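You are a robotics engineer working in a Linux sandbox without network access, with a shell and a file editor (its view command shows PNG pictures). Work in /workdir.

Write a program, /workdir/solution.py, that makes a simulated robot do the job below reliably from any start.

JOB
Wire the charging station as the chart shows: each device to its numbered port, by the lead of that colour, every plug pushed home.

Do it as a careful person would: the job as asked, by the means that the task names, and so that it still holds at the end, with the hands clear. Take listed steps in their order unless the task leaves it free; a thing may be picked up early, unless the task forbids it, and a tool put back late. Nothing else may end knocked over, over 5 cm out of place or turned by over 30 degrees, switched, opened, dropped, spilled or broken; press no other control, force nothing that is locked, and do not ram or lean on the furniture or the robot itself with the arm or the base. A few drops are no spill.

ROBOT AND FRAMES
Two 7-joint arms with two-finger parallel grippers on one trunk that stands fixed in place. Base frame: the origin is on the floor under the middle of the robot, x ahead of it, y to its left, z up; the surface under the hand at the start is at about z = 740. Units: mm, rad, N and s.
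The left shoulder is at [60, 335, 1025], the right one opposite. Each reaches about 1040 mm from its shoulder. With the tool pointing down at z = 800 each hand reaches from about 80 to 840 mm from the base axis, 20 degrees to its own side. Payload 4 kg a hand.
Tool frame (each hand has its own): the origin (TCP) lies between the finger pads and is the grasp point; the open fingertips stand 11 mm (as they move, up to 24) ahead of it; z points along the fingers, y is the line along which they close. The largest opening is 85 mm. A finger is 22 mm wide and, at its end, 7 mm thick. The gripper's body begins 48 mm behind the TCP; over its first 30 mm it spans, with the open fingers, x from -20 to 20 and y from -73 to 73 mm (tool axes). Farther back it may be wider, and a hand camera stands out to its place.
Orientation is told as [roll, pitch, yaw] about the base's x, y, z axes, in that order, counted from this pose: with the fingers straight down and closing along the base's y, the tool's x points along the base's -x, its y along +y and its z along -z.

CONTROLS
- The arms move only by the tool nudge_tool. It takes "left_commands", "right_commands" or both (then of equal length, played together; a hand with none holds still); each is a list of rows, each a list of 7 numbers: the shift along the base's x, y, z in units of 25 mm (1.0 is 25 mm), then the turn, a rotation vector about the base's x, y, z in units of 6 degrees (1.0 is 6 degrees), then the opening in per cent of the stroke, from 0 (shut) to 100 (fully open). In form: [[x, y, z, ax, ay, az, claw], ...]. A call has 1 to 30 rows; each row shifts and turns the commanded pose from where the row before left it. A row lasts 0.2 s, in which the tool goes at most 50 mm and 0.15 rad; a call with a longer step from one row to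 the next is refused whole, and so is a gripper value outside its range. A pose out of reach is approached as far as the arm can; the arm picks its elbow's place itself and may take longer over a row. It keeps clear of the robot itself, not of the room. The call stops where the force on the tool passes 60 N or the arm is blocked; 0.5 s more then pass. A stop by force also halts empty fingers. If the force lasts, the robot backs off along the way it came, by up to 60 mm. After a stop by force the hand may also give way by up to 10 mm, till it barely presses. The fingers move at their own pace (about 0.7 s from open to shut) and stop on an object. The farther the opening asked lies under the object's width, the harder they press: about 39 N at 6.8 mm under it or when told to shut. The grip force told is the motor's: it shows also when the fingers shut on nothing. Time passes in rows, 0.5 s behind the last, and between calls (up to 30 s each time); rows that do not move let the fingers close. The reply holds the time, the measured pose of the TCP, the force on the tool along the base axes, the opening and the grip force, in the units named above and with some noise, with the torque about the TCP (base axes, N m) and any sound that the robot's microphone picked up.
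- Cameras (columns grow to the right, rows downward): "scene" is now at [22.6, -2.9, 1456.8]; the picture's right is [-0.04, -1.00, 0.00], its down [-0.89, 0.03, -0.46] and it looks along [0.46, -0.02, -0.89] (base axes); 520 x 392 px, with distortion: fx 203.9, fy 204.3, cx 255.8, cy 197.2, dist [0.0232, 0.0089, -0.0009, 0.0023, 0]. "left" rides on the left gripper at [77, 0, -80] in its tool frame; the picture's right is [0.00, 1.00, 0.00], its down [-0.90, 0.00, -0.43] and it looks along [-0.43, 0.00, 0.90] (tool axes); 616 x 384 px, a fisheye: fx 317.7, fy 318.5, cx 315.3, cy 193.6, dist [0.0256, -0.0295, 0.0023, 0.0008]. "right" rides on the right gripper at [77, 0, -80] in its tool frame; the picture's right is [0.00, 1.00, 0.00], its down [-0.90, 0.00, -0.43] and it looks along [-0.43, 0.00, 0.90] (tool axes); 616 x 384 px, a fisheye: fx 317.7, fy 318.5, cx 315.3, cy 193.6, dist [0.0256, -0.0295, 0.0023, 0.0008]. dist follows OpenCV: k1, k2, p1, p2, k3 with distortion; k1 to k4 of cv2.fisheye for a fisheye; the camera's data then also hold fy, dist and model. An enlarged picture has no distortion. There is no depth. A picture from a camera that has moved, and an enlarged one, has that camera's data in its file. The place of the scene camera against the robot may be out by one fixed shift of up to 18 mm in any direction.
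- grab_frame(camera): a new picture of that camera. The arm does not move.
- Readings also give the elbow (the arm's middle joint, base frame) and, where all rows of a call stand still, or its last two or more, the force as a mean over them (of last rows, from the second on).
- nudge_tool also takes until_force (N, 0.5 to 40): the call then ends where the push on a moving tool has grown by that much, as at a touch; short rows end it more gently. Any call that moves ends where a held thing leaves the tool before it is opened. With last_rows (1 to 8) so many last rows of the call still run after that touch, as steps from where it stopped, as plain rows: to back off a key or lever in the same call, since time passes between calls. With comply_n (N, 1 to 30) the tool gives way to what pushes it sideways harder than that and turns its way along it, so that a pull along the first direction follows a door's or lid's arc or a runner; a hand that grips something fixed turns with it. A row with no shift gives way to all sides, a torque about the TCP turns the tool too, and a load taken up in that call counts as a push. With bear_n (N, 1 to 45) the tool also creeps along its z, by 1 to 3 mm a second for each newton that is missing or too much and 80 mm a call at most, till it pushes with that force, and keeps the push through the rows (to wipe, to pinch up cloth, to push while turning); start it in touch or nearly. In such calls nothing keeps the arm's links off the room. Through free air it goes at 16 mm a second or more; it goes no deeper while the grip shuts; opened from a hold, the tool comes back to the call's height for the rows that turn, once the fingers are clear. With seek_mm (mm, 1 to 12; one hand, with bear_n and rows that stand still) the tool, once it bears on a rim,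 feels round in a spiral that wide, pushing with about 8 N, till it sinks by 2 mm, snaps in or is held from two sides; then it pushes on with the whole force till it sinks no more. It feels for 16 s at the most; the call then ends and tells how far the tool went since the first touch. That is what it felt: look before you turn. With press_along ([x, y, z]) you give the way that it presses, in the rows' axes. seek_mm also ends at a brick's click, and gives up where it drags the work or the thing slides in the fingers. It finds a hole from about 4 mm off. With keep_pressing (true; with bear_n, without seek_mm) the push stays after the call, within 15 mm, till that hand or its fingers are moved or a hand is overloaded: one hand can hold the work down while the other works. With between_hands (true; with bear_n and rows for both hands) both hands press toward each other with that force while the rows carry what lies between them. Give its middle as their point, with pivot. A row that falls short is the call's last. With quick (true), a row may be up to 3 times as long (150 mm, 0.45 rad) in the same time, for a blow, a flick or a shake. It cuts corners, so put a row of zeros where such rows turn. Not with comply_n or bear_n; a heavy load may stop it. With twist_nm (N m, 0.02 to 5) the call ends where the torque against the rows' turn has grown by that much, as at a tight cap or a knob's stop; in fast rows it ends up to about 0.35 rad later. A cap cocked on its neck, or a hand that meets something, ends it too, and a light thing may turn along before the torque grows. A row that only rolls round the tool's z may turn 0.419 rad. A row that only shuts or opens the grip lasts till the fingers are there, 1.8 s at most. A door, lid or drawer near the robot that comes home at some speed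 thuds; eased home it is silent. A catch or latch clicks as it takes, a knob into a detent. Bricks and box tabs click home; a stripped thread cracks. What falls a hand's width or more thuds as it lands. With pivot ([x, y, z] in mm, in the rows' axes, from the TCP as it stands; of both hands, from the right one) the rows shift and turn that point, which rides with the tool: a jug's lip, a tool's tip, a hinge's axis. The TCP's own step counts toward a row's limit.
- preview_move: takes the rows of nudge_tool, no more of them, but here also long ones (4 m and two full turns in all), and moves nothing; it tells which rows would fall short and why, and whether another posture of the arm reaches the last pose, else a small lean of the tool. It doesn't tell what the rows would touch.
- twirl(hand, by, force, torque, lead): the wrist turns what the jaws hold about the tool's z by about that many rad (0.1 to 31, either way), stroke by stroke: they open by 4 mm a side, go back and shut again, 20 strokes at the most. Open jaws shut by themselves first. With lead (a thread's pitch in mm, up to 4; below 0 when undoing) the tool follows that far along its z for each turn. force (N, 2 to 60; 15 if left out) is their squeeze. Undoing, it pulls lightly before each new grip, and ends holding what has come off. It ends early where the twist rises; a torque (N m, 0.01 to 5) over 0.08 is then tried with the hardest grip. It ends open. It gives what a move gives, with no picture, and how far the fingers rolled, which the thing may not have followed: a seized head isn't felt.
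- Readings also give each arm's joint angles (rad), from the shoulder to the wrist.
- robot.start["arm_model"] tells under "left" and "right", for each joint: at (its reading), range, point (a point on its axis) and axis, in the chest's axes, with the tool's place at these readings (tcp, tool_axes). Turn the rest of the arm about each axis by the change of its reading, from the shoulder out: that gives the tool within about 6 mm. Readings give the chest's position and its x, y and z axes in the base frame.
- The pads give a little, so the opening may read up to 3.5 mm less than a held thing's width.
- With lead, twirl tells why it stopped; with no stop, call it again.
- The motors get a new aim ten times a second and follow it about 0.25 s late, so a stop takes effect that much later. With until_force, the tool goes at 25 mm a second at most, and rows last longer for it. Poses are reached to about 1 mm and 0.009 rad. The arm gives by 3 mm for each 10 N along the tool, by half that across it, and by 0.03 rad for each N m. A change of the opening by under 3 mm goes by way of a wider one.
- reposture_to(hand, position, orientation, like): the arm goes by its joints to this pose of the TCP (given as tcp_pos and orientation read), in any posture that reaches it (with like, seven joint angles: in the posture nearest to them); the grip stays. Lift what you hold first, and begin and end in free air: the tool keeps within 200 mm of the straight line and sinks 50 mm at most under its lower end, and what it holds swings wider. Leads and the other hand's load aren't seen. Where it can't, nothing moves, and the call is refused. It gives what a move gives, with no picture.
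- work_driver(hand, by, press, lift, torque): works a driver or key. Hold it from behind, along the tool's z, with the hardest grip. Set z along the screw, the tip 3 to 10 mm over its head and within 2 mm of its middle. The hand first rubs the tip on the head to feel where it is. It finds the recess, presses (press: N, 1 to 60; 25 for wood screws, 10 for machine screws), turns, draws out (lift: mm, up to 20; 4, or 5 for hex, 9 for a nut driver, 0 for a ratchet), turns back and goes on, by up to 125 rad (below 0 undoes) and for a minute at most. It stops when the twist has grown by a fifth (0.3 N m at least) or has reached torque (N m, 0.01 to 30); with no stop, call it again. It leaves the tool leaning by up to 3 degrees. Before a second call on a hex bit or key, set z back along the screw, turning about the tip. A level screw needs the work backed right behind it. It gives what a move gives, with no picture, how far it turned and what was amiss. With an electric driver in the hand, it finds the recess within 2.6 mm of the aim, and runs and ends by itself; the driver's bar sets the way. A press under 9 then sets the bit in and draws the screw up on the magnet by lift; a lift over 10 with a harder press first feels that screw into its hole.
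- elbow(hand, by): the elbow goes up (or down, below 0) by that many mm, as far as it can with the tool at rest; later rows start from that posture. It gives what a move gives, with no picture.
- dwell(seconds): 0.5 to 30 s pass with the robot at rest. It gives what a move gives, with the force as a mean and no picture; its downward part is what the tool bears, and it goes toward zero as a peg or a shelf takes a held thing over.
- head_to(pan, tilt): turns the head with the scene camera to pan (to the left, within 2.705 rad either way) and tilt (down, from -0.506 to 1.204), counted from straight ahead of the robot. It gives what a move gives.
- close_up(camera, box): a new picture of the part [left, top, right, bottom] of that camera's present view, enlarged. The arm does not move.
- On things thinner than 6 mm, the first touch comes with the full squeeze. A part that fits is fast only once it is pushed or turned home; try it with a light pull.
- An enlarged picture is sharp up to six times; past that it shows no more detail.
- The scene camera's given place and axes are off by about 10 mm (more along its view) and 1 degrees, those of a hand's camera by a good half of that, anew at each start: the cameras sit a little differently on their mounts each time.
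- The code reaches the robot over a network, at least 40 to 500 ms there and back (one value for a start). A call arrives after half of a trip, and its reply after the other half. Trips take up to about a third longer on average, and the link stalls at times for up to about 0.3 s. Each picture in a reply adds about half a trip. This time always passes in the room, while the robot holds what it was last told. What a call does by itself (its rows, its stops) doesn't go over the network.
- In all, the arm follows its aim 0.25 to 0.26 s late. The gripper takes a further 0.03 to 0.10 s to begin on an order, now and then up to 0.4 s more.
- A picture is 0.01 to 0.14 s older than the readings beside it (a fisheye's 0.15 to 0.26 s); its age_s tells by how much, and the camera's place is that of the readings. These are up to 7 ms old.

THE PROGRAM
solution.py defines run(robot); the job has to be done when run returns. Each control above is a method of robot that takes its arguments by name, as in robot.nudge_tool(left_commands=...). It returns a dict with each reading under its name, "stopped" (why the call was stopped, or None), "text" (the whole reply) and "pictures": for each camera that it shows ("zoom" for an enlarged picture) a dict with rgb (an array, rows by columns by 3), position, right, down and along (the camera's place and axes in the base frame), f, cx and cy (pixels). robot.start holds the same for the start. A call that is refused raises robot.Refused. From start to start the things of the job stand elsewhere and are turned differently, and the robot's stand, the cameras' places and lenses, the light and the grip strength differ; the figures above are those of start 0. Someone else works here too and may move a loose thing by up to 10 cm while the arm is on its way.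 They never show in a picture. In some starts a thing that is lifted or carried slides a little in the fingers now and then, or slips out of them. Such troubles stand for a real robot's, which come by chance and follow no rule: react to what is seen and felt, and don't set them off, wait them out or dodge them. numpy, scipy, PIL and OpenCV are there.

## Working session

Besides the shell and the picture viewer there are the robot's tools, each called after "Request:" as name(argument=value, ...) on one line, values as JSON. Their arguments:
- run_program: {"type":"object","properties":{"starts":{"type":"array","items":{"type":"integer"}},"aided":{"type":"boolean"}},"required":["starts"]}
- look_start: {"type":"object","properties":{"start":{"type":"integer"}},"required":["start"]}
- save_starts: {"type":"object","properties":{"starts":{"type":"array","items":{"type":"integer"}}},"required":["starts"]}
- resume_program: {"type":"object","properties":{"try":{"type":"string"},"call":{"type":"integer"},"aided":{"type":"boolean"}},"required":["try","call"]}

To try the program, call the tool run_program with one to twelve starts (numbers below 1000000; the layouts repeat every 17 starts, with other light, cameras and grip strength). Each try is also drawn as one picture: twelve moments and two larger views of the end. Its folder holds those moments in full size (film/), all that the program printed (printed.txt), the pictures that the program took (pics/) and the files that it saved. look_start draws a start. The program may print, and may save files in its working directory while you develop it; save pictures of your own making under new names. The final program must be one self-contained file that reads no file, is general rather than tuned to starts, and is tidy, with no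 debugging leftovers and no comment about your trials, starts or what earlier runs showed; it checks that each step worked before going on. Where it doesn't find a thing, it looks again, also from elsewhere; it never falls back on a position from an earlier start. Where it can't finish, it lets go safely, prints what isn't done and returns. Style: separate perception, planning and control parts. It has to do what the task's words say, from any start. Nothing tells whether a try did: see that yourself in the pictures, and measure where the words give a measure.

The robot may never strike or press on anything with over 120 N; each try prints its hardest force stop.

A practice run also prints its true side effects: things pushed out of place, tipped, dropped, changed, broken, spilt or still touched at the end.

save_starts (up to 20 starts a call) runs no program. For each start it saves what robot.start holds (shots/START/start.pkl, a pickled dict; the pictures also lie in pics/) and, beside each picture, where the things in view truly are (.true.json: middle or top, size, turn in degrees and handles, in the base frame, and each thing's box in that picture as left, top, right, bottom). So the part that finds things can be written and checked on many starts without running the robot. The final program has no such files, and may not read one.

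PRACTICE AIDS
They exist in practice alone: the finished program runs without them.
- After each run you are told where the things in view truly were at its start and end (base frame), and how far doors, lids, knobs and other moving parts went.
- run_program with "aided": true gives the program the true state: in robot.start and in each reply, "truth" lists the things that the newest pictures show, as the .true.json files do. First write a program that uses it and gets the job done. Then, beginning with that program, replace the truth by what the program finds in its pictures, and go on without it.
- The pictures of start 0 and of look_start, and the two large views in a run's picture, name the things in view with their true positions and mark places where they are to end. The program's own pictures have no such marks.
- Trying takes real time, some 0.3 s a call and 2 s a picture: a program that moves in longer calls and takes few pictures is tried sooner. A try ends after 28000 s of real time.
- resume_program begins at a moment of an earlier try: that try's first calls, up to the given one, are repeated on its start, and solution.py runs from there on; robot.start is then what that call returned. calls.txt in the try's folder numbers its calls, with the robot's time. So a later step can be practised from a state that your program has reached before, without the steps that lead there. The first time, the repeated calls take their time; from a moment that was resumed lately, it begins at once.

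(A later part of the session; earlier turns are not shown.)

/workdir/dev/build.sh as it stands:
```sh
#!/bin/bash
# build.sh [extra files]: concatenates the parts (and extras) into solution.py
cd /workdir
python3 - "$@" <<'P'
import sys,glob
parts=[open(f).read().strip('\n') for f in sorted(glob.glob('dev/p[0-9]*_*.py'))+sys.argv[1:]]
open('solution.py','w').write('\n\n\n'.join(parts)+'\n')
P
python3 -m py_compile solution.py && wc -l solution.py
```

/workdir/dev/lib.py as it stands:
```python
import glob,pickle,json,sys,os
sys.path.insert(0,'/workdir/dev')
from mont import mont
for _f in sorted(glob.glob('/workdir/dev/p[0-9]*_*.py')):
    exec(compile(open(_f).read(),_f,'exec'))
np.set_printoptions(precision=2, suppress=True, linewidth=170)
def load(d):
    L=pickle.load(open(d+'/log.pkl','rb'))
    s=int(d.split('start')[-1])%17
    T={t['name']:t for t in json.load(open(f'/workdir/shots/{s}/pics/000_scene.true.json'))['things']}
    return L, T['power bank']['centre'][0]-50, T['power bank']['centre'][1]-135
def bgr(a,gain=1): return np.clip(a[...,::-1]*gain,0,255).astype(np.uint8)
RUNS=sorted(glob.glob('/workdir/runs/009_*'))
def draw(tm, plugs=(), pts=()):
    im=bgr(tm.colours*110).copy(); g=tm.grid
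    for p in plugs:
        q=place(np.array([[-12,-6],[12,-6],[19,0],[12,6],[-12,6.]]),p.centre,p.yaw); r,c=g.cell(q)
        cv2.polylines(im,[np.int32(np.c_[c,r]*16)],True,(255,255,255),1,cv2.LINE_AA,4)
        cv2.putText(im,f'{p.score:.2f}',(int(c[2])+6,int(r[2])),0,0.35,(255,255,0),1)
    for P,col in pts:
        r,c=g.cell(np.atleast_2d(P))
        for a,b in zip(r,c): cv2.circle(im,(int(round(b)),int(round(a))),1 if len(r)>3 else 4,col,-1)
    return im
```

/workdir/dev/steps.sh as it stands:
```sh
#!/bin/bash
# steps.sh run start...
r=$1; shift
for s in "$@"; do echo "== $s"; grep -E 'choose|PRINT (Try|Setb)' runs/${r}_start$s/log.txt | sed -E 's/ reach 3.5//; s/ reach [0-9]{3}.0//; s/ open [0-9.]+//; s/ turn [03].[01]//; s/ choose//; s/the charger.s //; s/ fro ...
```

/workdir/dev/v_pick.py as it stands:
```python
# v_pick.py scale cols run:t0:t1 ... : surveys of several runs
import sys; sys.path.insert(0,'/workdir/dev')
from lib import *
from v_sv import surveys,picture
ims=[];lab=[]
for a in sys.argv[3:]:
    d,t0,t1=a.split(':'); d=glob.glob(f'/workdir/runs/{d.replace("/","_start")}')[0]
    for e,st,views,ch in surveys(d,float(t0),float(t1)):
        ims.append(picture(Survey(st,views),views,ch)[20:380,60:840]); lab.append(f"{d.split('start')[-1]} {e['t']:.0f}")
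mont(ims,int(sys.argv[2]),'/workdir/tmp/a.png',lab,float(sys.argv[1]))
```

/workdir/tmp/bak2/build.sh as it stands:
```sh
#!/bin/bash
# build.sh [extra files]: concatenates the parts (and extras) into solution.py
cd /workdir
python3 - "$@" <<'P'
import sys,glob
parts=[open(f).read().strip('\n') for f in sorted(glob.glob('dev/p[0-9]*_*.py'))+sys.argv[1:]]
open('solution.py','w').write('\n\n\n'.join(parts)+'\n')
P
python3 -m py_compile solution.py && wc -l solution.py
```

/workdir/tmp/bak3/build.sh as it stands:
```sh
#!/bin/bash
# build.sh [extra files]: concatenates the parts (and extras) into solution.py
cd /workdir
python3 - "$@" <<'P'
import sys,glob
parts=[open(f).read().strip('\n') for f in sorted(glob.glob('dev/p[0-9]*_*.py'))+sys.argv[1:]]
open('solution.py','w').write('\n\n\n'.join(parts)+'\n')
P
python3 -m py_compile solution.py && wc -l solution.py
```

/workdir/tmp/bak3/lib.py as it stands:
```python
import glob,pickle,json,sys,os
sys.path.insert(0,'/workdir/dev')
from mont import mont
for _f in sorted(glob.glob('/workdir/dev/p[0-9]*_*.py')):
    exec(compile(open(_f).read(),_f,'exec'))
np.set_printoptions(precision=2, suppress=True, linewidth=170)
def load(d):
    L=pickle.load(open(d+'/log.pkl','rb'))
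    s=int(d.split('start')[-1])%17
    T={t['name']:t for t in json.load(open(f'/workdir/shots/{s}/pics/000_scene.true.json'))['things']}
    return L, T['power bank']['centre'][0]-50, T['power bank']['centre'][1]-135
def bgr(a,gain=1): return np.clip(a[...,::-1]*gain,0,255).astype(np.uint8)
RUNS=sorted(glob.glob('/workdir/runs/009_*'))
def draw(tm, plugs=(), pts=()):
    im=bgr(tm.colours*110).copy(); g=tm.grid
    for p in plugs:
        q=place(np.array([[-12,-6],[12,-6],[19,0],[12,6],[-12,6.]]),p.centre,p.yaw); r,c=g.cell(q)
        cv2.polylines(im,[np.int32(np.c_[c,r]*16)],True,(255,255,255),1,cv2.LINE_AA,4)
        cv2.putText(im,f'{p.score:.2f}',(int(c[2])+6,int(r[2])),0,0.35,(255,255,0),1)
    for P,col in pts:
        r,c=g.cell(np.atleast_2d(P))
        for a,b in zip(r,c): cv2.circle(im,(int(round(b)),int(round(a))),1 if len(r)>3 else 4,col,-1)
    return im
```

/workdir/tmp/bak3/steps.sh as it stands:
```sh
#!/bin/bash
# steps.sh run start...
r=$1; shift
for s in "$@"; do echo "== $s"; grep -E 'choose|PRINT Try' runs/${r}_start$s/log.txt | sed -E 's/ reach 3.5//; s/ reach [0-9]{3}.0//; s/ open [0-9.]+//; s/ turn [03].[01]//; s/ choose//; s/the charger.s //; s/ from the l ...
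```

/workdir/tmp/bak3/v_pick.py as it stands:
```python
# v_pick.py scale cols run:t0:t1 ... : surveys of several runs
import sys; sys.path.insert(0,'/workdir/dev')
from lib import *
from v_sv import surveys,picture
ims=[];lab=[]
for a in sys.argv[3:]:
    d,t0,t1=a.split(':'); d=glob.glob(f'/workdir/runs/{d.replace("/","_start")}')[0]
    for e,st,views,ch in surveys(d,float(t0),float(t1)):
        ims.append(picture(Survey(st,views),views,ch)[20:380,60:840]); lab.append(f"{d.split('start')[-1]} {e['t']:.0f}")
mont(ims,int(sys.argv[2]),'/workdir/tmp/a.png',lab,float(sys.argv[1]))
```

View /workdir/tmp/a.png

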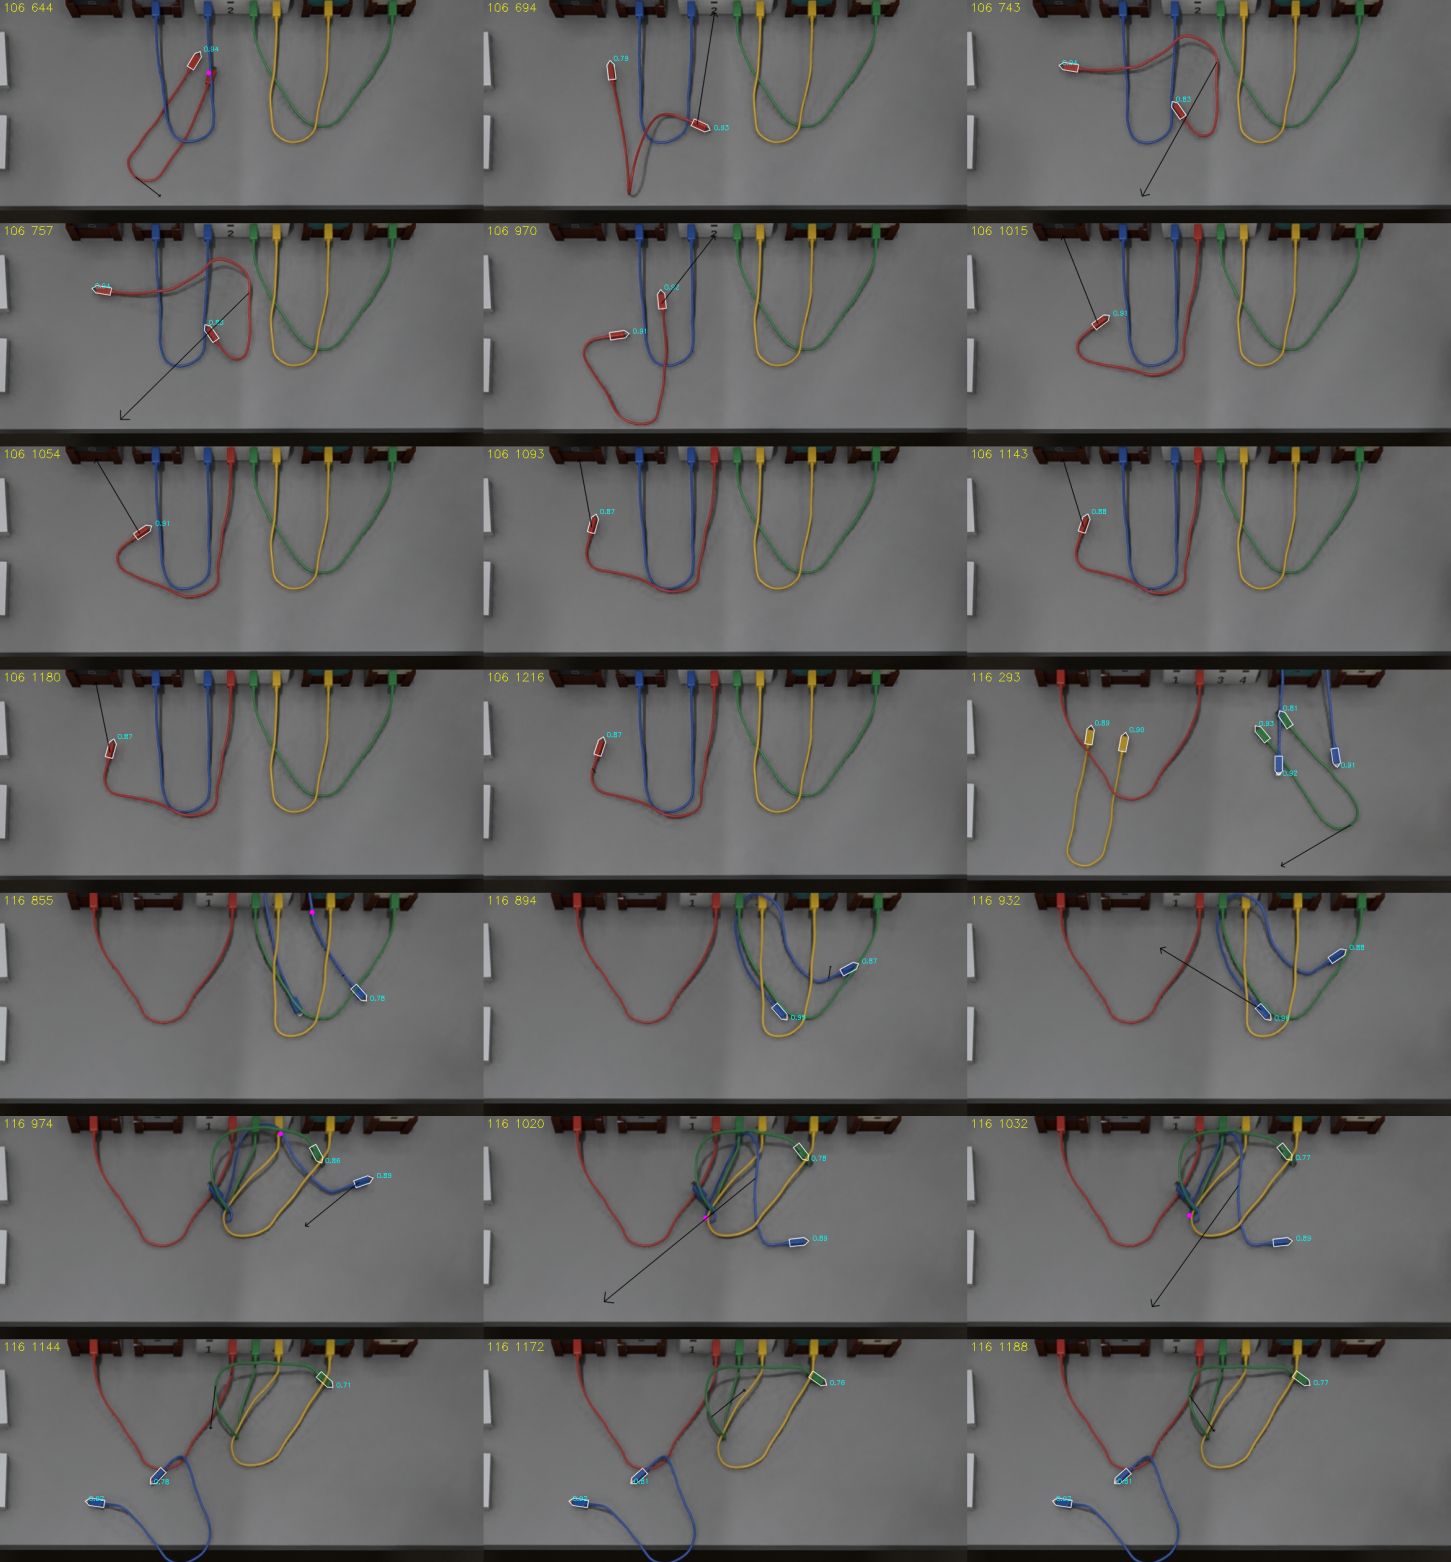

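```bash
cd /workdir; dev/build.sh dev/x_trace.py
```

```text
1962 solution.py
```

Request:
run_program(starts=[212,213,214,215,216,217,218,230,234,225,226,235])

```text
start 212: the program ran to its end; ended at 790 s after 430 calls; force stops 0; side effects: none; picture: runs/033_start212/film.png
truly, at the start (base frame, mm): red lead middle [431.0, 30.0, 742.0]; red plug middle [510.0, 120.0, 744.0], turned -55.0 degrees; red plug middle [542.0, 75.0, 744.0], turned -55.0 degrees; blue lead middle [351.0, -201.0, 742.0]; blue plug middle [469.0, -182.0, 744.0], turned -94.0 degrees; blue plug middle [465.0, -238.0, 744.0], turned -94.0 degrees; yellow lead middle [378.0, 241.0, 742.0]; yellow plug middle [497.0, 227.0, 744.0], turned -110.0 degrees; yellow plug middle [478.0, 175.0, 744.0], turned -110.0 degrees; green lead middle [424.0, -116.0, 742.0]; green plug middle [541.0, -89.0, 744.0], turned -91.0 degrees; green plug middle [540.0, -145.0, 744.0], turned -91.0 degrees; pocket router middle [639.0, -245.0, 768.0], turned -90.0 degrees; travel speaker middle [633.0, -145.0, 775.0], turned -90.0 degrees; power bank middle [640.0, 125.0, 768.0], turned -90.0 degrees; scrap tray middle [385.0, -480.0, 755.0], turned -90.0 degrees
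truly, at the end (base frame, mm): red lead middle [473.0, 117.0, 754.0]; red plug middle [578.0, 225.0, 768.0], turned -90.0 degrees; red plug middle [578.0, 8.0, 768.0], turned -90.0 degrees; blue lead middle [463.0, 79.0, 755.0]; blue plug middle [578.0, 125.0, 768.0], turned -90.0 degrees; blue plug middle [578.0, 44.0, 768.0], turned -90.0 degrees; yellow lead middle [463.0, -100.0, 754.0]; yellow plug middle [578.0, -63.0, 768.0], turned -90.0 degrees; yellow plug middle [578.0, -144.0, 768.0], turned -90.0 degrees; green lead middle [474.0, -136.0, 753.0]; green plug middle [578.0, -28.0, 768.0], turned -90.0 degrees; green plug middle [578.0, -244.0, 768.0], turned -90.0 degrees; switch module middle [346.0, 551.0, 752.0], turned -93.0 degrees; switch module middle [346.0, 604.0, 752.0], turned -86.0 degrees; scrap tray middle [385.0, -480.0, 755.0], turned -90.0 degrees; earpiece speaker middle [400.0, -610.0, 749.0], turned -90.0 degrees
All eight plugs are home.

start 213: the program ran to its end; ended at 780 s after 454 calls; force stops 0; side effects: none; picture: runs/033_start213/film.png
truly, at the start (base frame, mm): red lead middle [352.0, 45.0, 743.0]; red plug middle [448.0, 118.0, 744.0], turned -65.0 degrees; red plug middle [470.0, 65.0, 744.0], turned -66.0 degrees; blue lead middle [316.0, -141.0, 742.0]; blue plug middle [434.0, -162.0, 744.0], turned -114.0 degrees; blue plug middle [412.0, -214.0, 744.0], turned -114.0 degrees; yellow lead middle [387.0, 234.0, 742.0]; yellow plug middle [502.0, 266.0, 744.0], turned -88.0 degrees; yellow plug middle [504.0, 210.0, 744.0], turned -88.0 degrees; green lead middle [333.0, 33.0, 744.0]; green plug middle [451.0, 12.0, 745.0], turned -113.0 degrees; green plug middle [428.0, -39.0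, 744.0], turned -113.0 degrees; power bank middle [590.0, 125.0, 768.0], turned -90.0 degrees; loan phone middle [612.0, 225.0, 768.0], turned -90.0 degrees; travel speaker middle [583.0, -145.0, 775.0], turned -90.0 degrees; pocket router middle [589.0, -245.0, 768.0], turned -90.0 degrees
truly, at the end (base frame, mm): red lead middle [424.0, 116.0, 753.0]; red plug middle [528.0, 225.0, 768.0], turned -90.0 degrees; red plug middle [528.0, 8.0, 768.0], turned -90.0 degrees; blue lead middle [413.0, 80.0, 754.0]; blue plug middle [528.0, 124.0, 768.0], turned -90.0 degrees; blue plug middle [528.0, 44.0, 768.0], turned -90.0 degrees; yellow lead middle [413.0, -101.0, 755.0]; yellow plug middle [528.0, -64.0, 768.0], turned -90.0 degrees; yellow plug middle [528.0, -145.0, 768.0], turned -90.0 degrees; green lead middle [424.0, -135.0, 754.0]; green plug middle [528.0, -28.0, 768.0], turned -90.0 degrees; green plug middle [528.0, -245.0, 768.0], turned -90.0 degrees; switch module middle [296.0, 551.0, 752.0], turned -93.0 degrees; scrap tray middle [335.0, -480.0, 755.0], turned -90.0 degrees; switch module middle [296.0, 604.0, 752.0], turned -86.0 degrees; earpiece speaker middle [350.0, -610.0, 749.0], turned -90.0 degrees
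All eight plugs are home.

start 214: the program ran to its end; ended at 916 s after 488 calls; force stops 0; side effects: none; picture: runs/033_start214/film.png
truly, at the start (base frame, mm): red lead middle [363.0, 62.0, 743.0]; red plug middle [471.0, 12.0, 744.0], turned -127.0 degrees; red plug middle [439.0, -31.0, 744.0], turned -128.0 degrees; blue lead middle [281.0, -210.0, 742.0]; blue plug middle [395.0, -247.0, 744.0], turned -122.0 degrees; blue plug middle [366.0, -295.0, 744.0], turned -122.0 degrees; yellow lead middle [366.0, 111.0, 743.0]; yellow plug middle [482.0, 116.0, 744.0], turned -97.0 degrees; yellow plug middle [481.0, 79.0, 744.0], turned -99.0 degrees; green lead middle [376.0, -99.0, 742.0]; green plug middle [491.0, -65.0, 744.0], turned -87.0 degrees; green plug middle [493.0, -121.0, 744.0], turned -87.0 degrees; travel speaker middle [583.0, -245.0, 775.0], turned -90.0 degrees; pocket router middle [589.0, -345.0, 768.0], turned -90.0 degrees; power bank middle [590.0, 25.0, 768.0], turned -90.0 degrees; loan phone middle [612.0, 125.0, 768.0], turned -90.0 degrees
truly, at the end (base frame, mm): red lead middle [423.0, 20.0, 755.0]; red plug middle [528.0, -91.0, 768.0], turned 90.0 degrees; red plug middle [528.0, 125.0, 768.0], turned 90.0 degrees; blue lead middle [413.0, -18.0, 755.0]; blue plug middle [528.0, 25.0, 768.0], turned -90.0 degrees; blue plug middle [528.0, -55.0, 768.0], turned -90.0 degrees; yellow lead middle [413.0, -201.0, 755.0]; yellow plug middle [528.0, -164.0, 768.0], turned -90.0 degrees; yellow plug middle [528.0, -244.0, 768.0], turned -90.0 degrees; green lead middle [424.0, -236.0, 753.0]; green plug middle [528.0, -127.0, 768.0], turned -90.0 degrees; green plug middle [528.0, -344.0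, 768.0], turned -90.0 degrees; scrap tray middle [335.0, -580.0, 755.0], turned -90.0 degrees; switch module middle [296.0, 557.0, 752.0], turned -92.0 degrees; switch module middle [296.0, 504.0, 752.0], turned -86.0 degrees; switch module middle [296.0, 610.0, 752.0], turned -85.0 degrees
All eight plugs are home.

start 215: the program ran to its end; ended at 706 s after 409 calls; force stops 0; side effects: none; picture: runs/033_start215/film.png
truly, at the start (base frame, mm): red lead middle [372.0, 58.0, 742.0]; red plug middle [486.0, 95.0, 744.0], turned -86.0 degrees; red plug middle [491.0, 39.0, 744.0], turned -86.0 degrees; blue lead middle [380.0, -170.0, 742.0]; blue plug middle [495.0, -135.0, 744.0], turned -87.0 degrees; blue plug middle [498.0, -191.0, 744.0], turned -87.0 degrees; yellow lead middle [375.0, 290.0, 742.0]; yellow plug middle [487.0, 246.0, 744.0], turned -125.0 degrees; yellow plug middle [455.0, 200.0, 744.0], turned -125.0 degrees; green lead middle [416.0, -54.0, 742.0]; green plug middle [531.0, -24.0, 744.0], turned -89.0 degrees; green plug middle [532.0, -80.0, 744.0], turned -89.0 degrees; travel speaker middle [633.0, -95.0, 775.0], turned -90.0 degrees; pocket router middle [639.0, -195.0, 768.0], turned -90.0 degrees; power bank middle [640.0, 175.0, 768.0], turned -90.0 degrees; loan phone middle [662.0, 275.0, 768.0], turned -90.0 degrees
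truly, at the end (base frame, mm): red lead middle [474.0, 166.0, 754.0]; red plug middle [578.0, 274.0, 768.0], turned -90.0 degrees; red plug middle [578.0, 58.0, 768.0], turned -90.0 degrees; blue lead middle [463.0, 129.0, 754.0]; blue plug middle [578.0, 175.0, 768.0], turned -90.0 degrees; blue plug middle [578.0, 94.0, 768.0], turned -90.0 degrees; yellow lead middle [463.0, -52.0, 755.0]; yellow plug middle [578.0, -14.0, 768.0], turned -90.0 degrees; yellow plug middle [578.0, -95.0, 768.0], turned -90.0 degrees; green lead middle [474.0, -87.0, 754.0]; green plug middle [578.0, 22.0, 768.0], turned -90.0 degrees; green plug middle [578.0, -195.0, 768.0], turned -90.0 degrees; switch module middle [346.0, 601.0, 752.0], turned -93.0 degrees; earpiece speaker middle [400.0, -560.0, 749.0], turned -90.0 degrees; cover frame middle [380.0, 460.0, 747.0], turned -92.0 degrees; switch module middle [346.0, 654.0, 752.0], turned -86.0 degrees
All eight plugs are home.

start 216: the program ran to its end; ended at 829 s after 483 calls; force stops 0; side effects: none; picture: runs/033_start216/film.png
truly, at the start (base frame, mm): red lead middle [358.0, 114.0, 743.0]; red plug middle [476.0, 117.0, 744.0], turned -101.0 degrees; red plug middle [468.0, 63.0, 744.0], turned -102.0 degrees; blue lead middle [302.0, -154.0, 742.0]; blue plug middle [422.0, -165.0, 744.0], turned -109.0 degrees; blue plug middle [404.0, -218.0, 744.0], turned -109.0 degrees; yellow lead middle [342.0, 188.0, 743.0]; yellow plug middle [449.0, 246.0, 744.0], turned -74.0 degrees; yellow plug middle [460.0, 193.0, 744.0], turned -78.0 degrees; green lead middle [385.0, -3.0, 742.0]; green plug middle [502.0, 22.0, 744.0], turned -91.0 degrees; green plug middle [501.0, -34.0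, 744.0], turned -91.0 degrees; power bank middle [590.0, 125.0, 768.0], turned -90.0 degrees; loan phone middle [612.0, 225.0, 768.0], turned -90.0 degrees; cover frame middle [460.0, 410.0, 747.0], turned -87.0 degrees; socket module middle [575.0, 425.0, 754.0], turned -86.0 degrees
truly, at the end (base frame, mm): red lead middle [424.0, 116.0, 754.0]; red plug middle [528.0, 225.0, 768.0], turned -90.0 degrees; red plug middle [528.0, 8.0, 768.0], turned -90.0 degrees; blue lead middle [413.0, 79.0, 755.0]; blue plug middle [528.0, 125.0, 768.0], turned -90.0 degrees; blue plug middle [528.0, 44.0, 768.0], turned -90.0 degrees; yellow lead middle [412.0, -108.0, 754.0]; yellow plug middle [528.0, -63.0, 768.0], turned -90.0 degrees; yellow plug middle [528.0, -144.0, 768.0], turned -90.0 degrees; green lead middle [424.0, -135.0, 753.0]; green plug middle [528.0, -28.0, 768.0], turned -90.0 degrees; green plug middle [528.0, -244.0, 768.0], turned -90.0 degrees; switch module middle [296.0, 551.0, 752.0], turned -93.0 degrees; scrap tray middle [335.0, -480.0, 755.0], turned -90.0 degrees; switch module middle [296.0, 604.0, 752.0], turned -86.0 degrees; earpiece speaker middle [350.0, -610.0, 749.0], turned -90.0 degrees
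All eight plugs are home.

start 217: the program ran to its end; ended at 989 s after 514 calls; force stops 0; side effects: none; picture: runs/033_start217/film.png
truly, at the start (base frame, mm): red lead middle [333.0, -125.0, 743.0]; red plug middle [418.0, -39.0, 744.0], turned -57.0 degrees; red plug middle [445.0, -86.0, 744.0], turned -60.0 degrees; blue lead middle [316.0, -313.0, 742.0]; blue plug middle [436.0, -318.0, 744.0], turned -106.0 degrees; blue plug middle [420.0, -372.0, 744.0], turned -106.0 degrees; yellow lead middle [302.0, -20.0, 742.0]; yellow plug middle [382.0, 70.0, 744.0], turned -55.0 degrees; yellow plug middle [414.0, 24.0, 744.0], turned -55.0 degrees; green lead middle [315.0, -180.0, 743.0]; green plug middle [436.0, -198.0, 744.0], turned -109.0 degrees; green plug middle [411.0, -247.0, 744.0], turned -112.0 degrees; loan phone middle [562.0, 125.0, 768.0], turned -90.0 degrees; power bank middle [540.0, 25.0, 768.0], turned -90.0 degrees; television cord middle [862.0, 30.0, 960.0]; charging chart middle [750.0, -135.0, 873.0], turned -91.0 degrees
truly, at the end (base frame, mm): red lead middle [373.0, 15.0, 756.0]; red plug middle [478.0, 125.0, 768.0], turned -90.0 degrees; red plug middle [478.0, -92.0, 768.0], turned -90.0 degrees; blue lead middle [364.0, -9.0, 753.0]; blue plug middle [478.0, 25.0, 768.0], turned -90.0 degrees; blue plug middle [478.0, -56.0, 768.0], turned -90.0 degrees; yellow lead middle [363.0, -205.0, 755.0]; yellow plug middle [478.0, -164.0, 768.0], turned -90.0 degrees; yellow plug middle [478.0, -245.0, 768.0], turned -90.0 degrees; green lead middle [374.0, -236.0, 754.0]; green plug middle [478.0, -128.0, 768.0], turned -90.0 degrees; green plug middle [478.0, -344.0, 768.0], turned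 -90.0 degrees; scrap tray middle [285.0, -580.0, 755.0], turned -90.0 degrees; switch module middle [246.0, 557.0, 752.0], turned -92.0 degrees; wide rocker middle [332.0, 482.0, 744.0], turned -94.0 degrees; switch module middle [246.0, 504.0, 752.0], turned -86.0 degrees
All eight plugs are home.

start 218: the program ran to its end; ended at 763 s after 455 calls; force stops 0; side effects: none; picture: runs/033_start218/film.png
truly, at the start (base frame, mm): red lead middle [413.0, -76.0, 742.0]; red plug middle [514.0, -11.0, 744.0], turned -71.0 degrees; red plug middle [532.0, -64.0, 744.0], turned -71.0 degrees; blue lead middle [438.0, -239.0, 743.0]; blue plug middle [553.0, -272.0, 744.0], turned -119.0 degrees; blue plug middle [525.0, -322.0, 744.0], turned -119.0 degrees; yellow lead middle [380.0, 77.0, 742.0]; yellow plug middle [500.0, 83.0, 744.0], turned -101.0 degrees; yellow plug middle [489.0, 28.0, 744.0], turned -101.0 degrees; green lead middle [414.0, -260.0, 744.0]; green plug middle [503.0, -178.0, 745.0], turned -62.0 degrees; green plug middle [528.0, -228.0, 745.0], turned -60.0 degrees; pocket router middle [639.0, -345.0, 768.0], turned -90.0 degrees; travel speaker middle [633.0, -245.0, 775.0], turned -90.0 degrees; power bank middle [640.0, 25.0, 768.0], turned -90.0 degrees; loan phone middle [662.0, 125.0, 768.0], turned -90.0 degrees
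truly, at the end (base frame, mm): red lead middle [474.0, 17.0, 754.0]; red plug middle [578.0, 126.0, 768.0], turned -90.0 degrees; red plug middle [578.0, -91.0, 768.0], turned -90.0 degrees; blue lead middle [463.0, -20.0, 755.0]; blue plug middle [578.0, 25.0, 768.0], turned -90.0 degrees; blue plug middle [578.0, -55.0, 768.0], turned -90.0 degrees; yellow lead middle [463.0, -201.0, 754.0]; yellow plug middle [578.0, -164.0, 768.0], turned -90.0 degrees; yellow plug middle [578.0, -244.0, 768.0], turned -90.0 degrees; green lead middle [474.0, -235.0, 754.0]; green plug middle [578.0, -127.0, 768.0], turned -90.0 degrees; green plug middle [578.0, -344.0, 768.0], turned -90.0 degrees; switch module middle [346.0, 557.0, 752.0], turned -92.0 degrees; switch module middle [346.0, 504.0, 752.0], turned -86.0 degrees; switch module middle [346.0, 610.0, 752.0], turned -85.0 degrees; scrap tray middle [385.0, -580.0, 755.0], turned -90.0 degrees
All eight plugs are home.

start 230: the program ran to its end; ended at 801 s after 457 calls; force stops 0; side effects: none; picture: runs/033_start230/film.png
truly, at the start (base frame, mm): red lead middle [352.0, 45.0, 743.0]; red plug middle [448.0, 118.0, 744.0], turned -65.0 degrees; red plug middle [470.0, 65.0, 744.0], turned -66.0 degrees; blue lead middle [316.0, -141.0, 742.0]; blue plug middle [434.0, -162.0, 744.0], turned -114.0 degrees; blue plug middle [412.0, -213.0, 744.0], turned -114.0 degrees; yellow lead middle [386.0, 234.0, 742.0]; yellow plug middle [502.0, 267.0, 744.0], turned -87.0 degrees; yellow plug middle [504.0, 211.0, 744.0], turned -87.0 degrees; green lead middle [333.0, 33.0, 744.0]; green plug middle [451.0, 13.0, 745.0], turned -113.0 degrees; green plug middle [428.0, -39.0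, 744.0], turned -113.0 degrees; loan phone middle [612.0, 225.0, 768.0], turned -90.0 degrees; power bank middle [590.0, 125.0, 768.0], turned -90.0 degrees; pocket router middle [589.0, -245.0, 768.0], turned -90.0 degrees; cover frame middle [460.0, 410.0, 747.0], turned -87.0 degrees
truly, at the end (base frame, mm): red lead middle [424.0, 117.0, 754.0]; red plug middle [528.0, 225.0, 768.0], turned -90.0 degrees; red plug middle [528.0, 8.0, 768.0], turned -90.0 degrees; blue lead middle [413.0, 80.0, 755.0]; blue plug middle [528.0, 126.0, 768.0], turned -90.0 degrees; blue plug middle [528.0, 44.0, 768.0], turned -90.0 degrees; yellow lead middle [413.0, -100.0, 755.0]; yellow plug middle [528.0, -64.0, 768.0], turned -90.0 degrees; yellow plug middle [528.0, -145.0, 768.0], turned -90.0 degrees; green lead middle [424.0, -135.0, 754.0]; green plug middle [528.0, -28.0, 768.0], turned -90.0 degrees; green plug middle [528.0, -245.0, 768.0], turned -90.0 degrees; switch module middle [296.0, 551.0, 752.0], turned -93.0 degrees; switch module middle [296.0, 604.0, 752.0], turned -86.0 degrees; scrap tray middle [335.0, -480.0, 755.0], turned -90.0 degrees; earpiece speaker middle [350.0, -610.0, 749.0], turned -90.0 degrees
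All eight plugs are home.

start 234: the program ran to its end; ended at 940 s after 503 calls; force stops 0; side effects: none; picture: runs/033_start234/film.png
truly, at the start (base frame, mm): red lead middle [333.0, -125.0, 743.0]; red plug middle [418.0, -39.0, 744.0], turned -57.0 degrees; red plug middle [445.0, -86.0, 744.0], turned -60.0 degrees; blue lead middle [316.0, -313.0, 742.0]; blue plug middle [436.0, -318.0, 744.0], turned -106.0 degrees; blue plug middle [420.0, -372.0, 744.0], turned -106.0 degrees; yellow lead middle [302.0, -20.0, 742.0]; yellow plug middle [382.0, 70.0, 744.0], turned -55.0 degrees; yellow plug middle [414.0, 24.0, 744.0], turned -55.0 degrees; green lead middle [315.0, -180.0, 743.0]; green plug middle [436.0, -198.0, 744.0], turned -109.0 degrees; green plug middle [411.0, -247.0, 744.0], turned -112.0 degrees; power bank middle [540.0, 25.0, 768.0], turned -90.0 degrees; loan phone middle [562.0, 125.0, 768.0], turned -90.0 degrees; pocket router middle [539.0, -345.0, 768.0], turned -90.0 degrees; travel speaker middle [533.0, -245.0, 775.0], turned -90.0 degrees
truly, at the end (base frame, mm): red lead middle [373.0, 15.0, 754.0]; red plug middle [478.0, 125.0, 768.0], turned -90.0 degrees; red plug middle [478.0, -91.0, 768.0], turned -90.0 degrees; blue lead middle [363.0, -20.0, 755.0]; blue plug middle [478.0, 26.0, 768.0], turned -90.0 degrees; blue plug middle [478.0, -55.0, 768.0], turned -90.0 degrees; yellow lead middle [363.0, -201.0, 755.0]; yellow plug middle [478.0, -163.0, 768.0], turned -90.0 degrees; yellow plug middle [478.0, -244.0, 768.0], turned -90.0 degrees; green lead middle [374.0, -235.0, 754.0]; green plug middle [478.0, -128.0, 768.0], turned -90.0 degrees; green plug middle [478.0,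 -344.0, 768.0], turned -90.0 degrees; scrap tray middle [285.0, -580.0, 755.0], turned -90.0 degrees; switch module middle [246.0, 557.0, 752.0], turned -92.0 degrees; wide rocker middle [332.0, 482.0, 744.0], turned -94.0 degrees; switch module middle [246.0, 504.0, 752.0], turned -86.0 degrees
All eight plugs are home.

start 225: the program ran to its end; ended at 900 s after 452 calls; force stops 0; side effects: none; picture: runs/033_start225/film.png
truly, at the start (base frame, mm): red lead middle [354.0, 105.0, 744.0]; red plug middle [473.0, 70.0, 745.0], turned -120.0 degrees; red plug middle [436.0, 21.0, 744.0], turned -117.0 degrees; blue lead middle [363.0, -182.0, 742.0]; blue plug middle [483.0, -187.0, 744.0], turned -106.0 degrees; blue plug middle [468.0, -240.0, 744.0], turned -106.0 degrees; yellow lead middle [360.0, 102.0, 744.0]; yellow plug middle [454.0, 175.0, 744.0], turned -69.0 degrees; yellow plug middle [481.0, 122.0, 744.0], turned -66.0 degrees; green lead middle [375.0, -27.0, 742.0]; green plug middle [490.0, -61.0, 744.0], turned -120.0 degrees; green plug middle [462.0, -110.0, 744.0], turned -120.0 degrees; power bank middle [590.0, 125.0, 768.0], turned -90.0 degrees; loan phone middle [612.0, 225.0, 768.0], turned -90.0 degrees; travel speaker middle [583.0, -145.0, 775.0], turned -90.0 degrees; pocket router middle [589.0, -245.0, 768.0], turned -90.0 degrees
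truly, at the end (base frame, mm): red lead middle [423.0, 116.0, 753.0]; red plug middle [528.0, 225.0, 768.0], turned -90.0 degrees; red plug middle [528.0, 8.0, 768.0], turned -90.0 degrees; blue lead middle [413.0, 81.0, 754.0]; blue plug middle [528.0, 125.0, 768.0], turned -90.0 degrees; blue plug middle [528.0, 44.0, 768.0], turned -90.0 degrees; yellow lead middle [413.0, -102.0, 755.0]; yellow plug middle [528.0, -64.0, 768.0], turned -90.0 degrees; yellow plug middle [528.0, -145.0, 768.0], turned -90.0 degrees; green lead middle [424.0, -135.0, 754.0]; green plug middle [528.0, -28.0, 768.0], turned -90.0 degrees; green plug middle [528.0, -244.0, 768.0], turned -90.0 degrees; switch module middle [296.0, 551.0, 752.0], turned -93.0 degrees; scrap tray middle [335.0, -480.0, 755.0], turned -90.0 degrees; switch module middle [296.0, 604.0, 752.0], turned -86.0 degrees; earpiece speaker middle [350.0, -610.0, 749.0], turned -90.0 degrees
All eight plugs are home.

start 226: the program ran to its end; ended at 696 s after 417 calls; force stops 0; side effects: none; picture: runs/033_start226/film.png
truly, at the start (base frame, mm): red lead middle [346.0, -40.0, 742.0]; red plug middle [435.0, 40.0, 744.0], turned -62.0 degrees; red plug middle [462.0, -9.0, 744.0], turned -62.0 degrees; blue lead middle [331.0, -278.0, 743.0]; blue plug middle [451.0, -268.0, 744.0], turned -92.0 degrees; blue plug middle [441.0, -319.0, 744.0], turned -100.0 degrees; yellow lead middle [263.0, 97.0, 742.0]; yellow plug middle [380.0, 69.0, 744.0], turned -117.0 degrees; yellow plug middle [354.0, 19.0, 744.0], turned -117.0 degrees; green lead middle [336.0, -205.0, 743.0]; green plug middle [443.0, -144.0, 744.0], turned -74.0 degrees; green plug middle [453.0, -200.0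, 744.0], turned -73.0 degrees; power bank middle [590.0, 75.0, 768.0], turned -90.0 degrees; pocket router middle [589.0, -295.0, 768.0], turned -90.0 degrees; travel speaker middle [583.0, -195.0, 775.0], turned -90.0 degrees; loan phone middle [612.0, 175.0, 768.0], turned -90.0 degrees
truly, at the end (base frame, mm): red lead middle [424.0, 67.0, 754.0]; red plug middle [528.0, 175.0, 768.0], turned -90.0 degrees; red plug middle [528.0, -41.0, 768.0], turned -90.0 degrees; blue lead middle [413.0, 38.0, 755.0]; blue plug middle [528.0, 75.0, 768.0], turned -90.0 degrees; blue plug middle [528.0, -5.0, 768.0], turned -90.0 degrees; yellow lead middle [413.0, -150.0, 754.0]; yellow plug middle [528.0, -114.0, 768.0], turned -90.0 degrees; yellow plug middle [528.0, -194.0, 768.0], turned -90.0 degrees; green lead middle [424.0, -186.0, 754.0]; green plug middle [528.0, -78.0, 768.0], turned -90.0 degrees; green plug middle [528.0, -295.0, 768.0], turned -90.0 degrees; switch module middle [296.0, 554.0, 752.0], turned -86.0 degrees; scrap tray middle [335.0, -530.0, 755.0], turned -90.0 degrees; switch module middle [296.0, 501.0, 752.0], turned -93.0 degrees; switch module middle [296.0, 607.0, 752.0], turned -92.0 degrees
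All eight plugs are home.

start 235: the program ran to its end; ended at 1039 s after 499 calls; force stops 0; side effects: none; picture: runs/033_start235/film.png
truly, at the start (base frame, mm): red lead middle [413.0, -76.0, 742.0]; red plug middle [514.0, -11.0, 744.0], turned -71.0 degrees; red plug middle [532.0, -64.0, 744.0], turned -71.0 degrees; blue lead middle [438.0, -239.0, 743.0]; blue plug middle [553.0, -272.0, 744.0], turned -119.0 degrees; blue plug middle [525.0, -322.0, 744.0], turned -119.0 degrees; yellow lead middle [380.0, 77.0, 742.0]; yellow plug middle [500.0, 83.0, 744.0], turned -101.0 degrees; yellow plug middle [489.0, 28.0, 744.0], turned -101.0 degrees; green lead middle [414.0, -260.0, 744.0]; green plug middle [503.0, -178.0, 745.0], turned -62.0 degrees; green plug middle [528.0, -228.0, 745.0], turned -60.0 degrees; pocket router middle [639.0, -345.0, 768.0], turned -90.0 degrees; scrap tray middle [385.0, -580.0, 755.0], turned -90.0 degrees; travel speaker middle [633.0, -245.0, 775.0], turned -90.0 degrees; earpiece cap middle [650.0, -620.0, 752.0], turned -90.0 degrees
truly, at the end (base frame, mm): red lead middle [473.0, 6.0, 756.0]; red plug middle [578.0, 124.0, 768.0], turned -90.0 degrees; red plug middle [578.0, -92.0, 768.0], turned -90.0 degrees; blue lead middle [463.0, -18.0, 757.0]; blue plug middle [578.0, -56.0, 768.0], turned 90.0 degrees; blue plug middle [578.0, 25.0, 768.0], turned 90.0 degrees; yellow lead middle [463.0, -201.0, 755.0]; yellow plug middle [578.0, -164.0, 768.0], turned -90.0 degrees; yellow plug middle [578.0, -245.0, 768.0], turned -90.0 degrees; green lead middle [474.0, -236.0, 754.0]; green plug middle [578.0, -128.0, 768.0], turned -90.0 degrees; green plug middle [578.0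, -345.0, 768.0], turned -90.0 degrees; switch module middle [346.0, 557.0, 752.0], turned -92.0 degrees; switch module middle [346.0, 504.0, 752.0], turned -86.0 degrees; switch module middle [346.0, 610.0, 752.0], turned -85.0 degrees; scrap tray middle [385.0, -580.0, 755.0], turned -90.0 degrees
All eight plugs are home.
```

```bash
cd /workdir; dev/steps.sh 033 214 216 217 234 235; for d in runs/033_*; do echo -n "$(grep -c 'heard: snap' $d/log.txt)/$(grep -o 'heard.*' $d/log.txt | grep -v 'heard: snap$' | tr '\n' ' ') "; done; echo; python3 dev/v_pick.py 0.62 3 033/235:190:720
```

```text
== 214
66 R green [-248 11] -> ([-287, -75], -0.3) LIFT;122 R green [-112 -171] -> device 4;168 R green [-81 -91] -> port 3;216 L red [-225 176] -> ([-295, 107], 0.0) LIFT;280 L red [-282 45] -> ([-295, 188], -0.3) LIFT;340 R red [-113 90] -> port 2;401 L red [-93 165] -> device 1;449 L blue [-333 -57] -> ([-279, 99], -0.3) LIFT;513 R blue [-128 -34] -> port 1;562 L blue [-49 99] -> device 2;607 R yellow [-268 246] -> ([-279, -59], -0.3) LIFT;666 R yellow [-79 -74] -> port 4;709 R yellow [ -92 -162] -> device 3;

== 216
61 R green [-239 5] -> ([-287, -11], -0.3) LIFT;115 R green [-93 -31] -> port 3;158 R blue [-319 -112] -> ([-287, 52], -0.3) LIFT;211 R green [-105 -132] -> device 4;257 R yellow [-269 206] -> ([-296, -100], -0.45) LIFT;313 L red [-60 135] -> device 1;359 L red [-73 75] -> port 2;404 R yellow [ -93 -133] -> port 4;457 R yellow [ -97 -172] -> device 3;500 L blue [-291 11] -> ([-271, 28], 0.45) LIFT;552 L blue [-75 73] -> port 1;595 L blue [-158 142] reach 55.0 -> ([-156, 129], 0.4);630 L blue [-109 159] -> device 2;

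== 217
88 L green [-254 -59] -> ([-296, -235], 0.6) LIFT;164 R green [-133 -141] -> port 3;217 R green [ -82 -162] -> device 4;264 R yellow [-258 39] -> ([-271, -28], -0.45) LIFT;326 R yellow [-80 -79] -> port 4;374 L blue [-258 -179] -> ([-296, 187], -0.45) LIFT;435 R yellow [-122 -169] -> device 3 CROWDED;470 R yellow [-114 -141] -> device 3;518 R blue [-143 59] -> port 1;567 L blue [-69 156] -> device 2;615 R red [-66 4] reach 35.0 -> ([-122, -5], 0.4);654 L red [-262 -97] -> ([-296, 132], 0.0) LIFT;713 R red [-103 84] -> port 2;762 L red [-94 173] -> device 1;

== 234
73 R green [-254 -58] -> ([-279, -20], -0.45) LIFT;131 R green [-281 -15] -> ([-271, -12], -0.45) LIFT;187 R green [-71 -29] -> port 3;233 R green [-102 -130] -> device 4;280 R yellow [-262 45] -> ([-271, -20], -0.45) LIFT;334 R yellow [-111 -142] -> device 3;380 R yellow [-56 -52] -> port 4;424 R red [-139 -119] -> ([-296, 124], -0.0) LIFT;484 L red [-296 123] -> ([-296, 140], -0.0) LIFT;540 L red [-91 181] -> device 1;586 R red [-64 146] -> port 2;634 L blue [-257 -174] -> ([-287, 155], -0.15) LIFT;689 R blue [-99 83] -> port 1;734 L blue [-82 183] -> device 2;

== 235
97 R red [-60 45] -> port 2;148 L red [-76 101] -> device 1;205 R blue [-228 -96] -> ([-296, 76], -0.15) LIFT;265 R green [-257 -62] -> ([-296, -124], 0.0) LIFT;324 R green [-105 -167] -> device 4;375 R green [-100 -86] -> port 3;382 !there is no room for the fingers at the green lead.;389 R green [-100 -86] -> port 3;398 !there is no room for the fingers at the green lead.;406 R blue [-178 -32] -> ([-296, 28], 0.0) LIFT;466 R green [ -84 -103] -> port 3;520 R yellow [-294 210] -> ([-287, -164], 0.15) LIFT;583 R yellow [-102 -96] -> port 4;634 R yellow [ -74 -164] -> device 3;682 R blue [-297 32] -> ([-296, 116], 0.0) LIFT;740 R blue [-107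 69] -> port 1;803 L blue [-88 165] -> device 2;

8/ 8/ 8/ 8/ 8/ 8/ 8/ 8/ 8/ 8/ 8/ 8/ 
```

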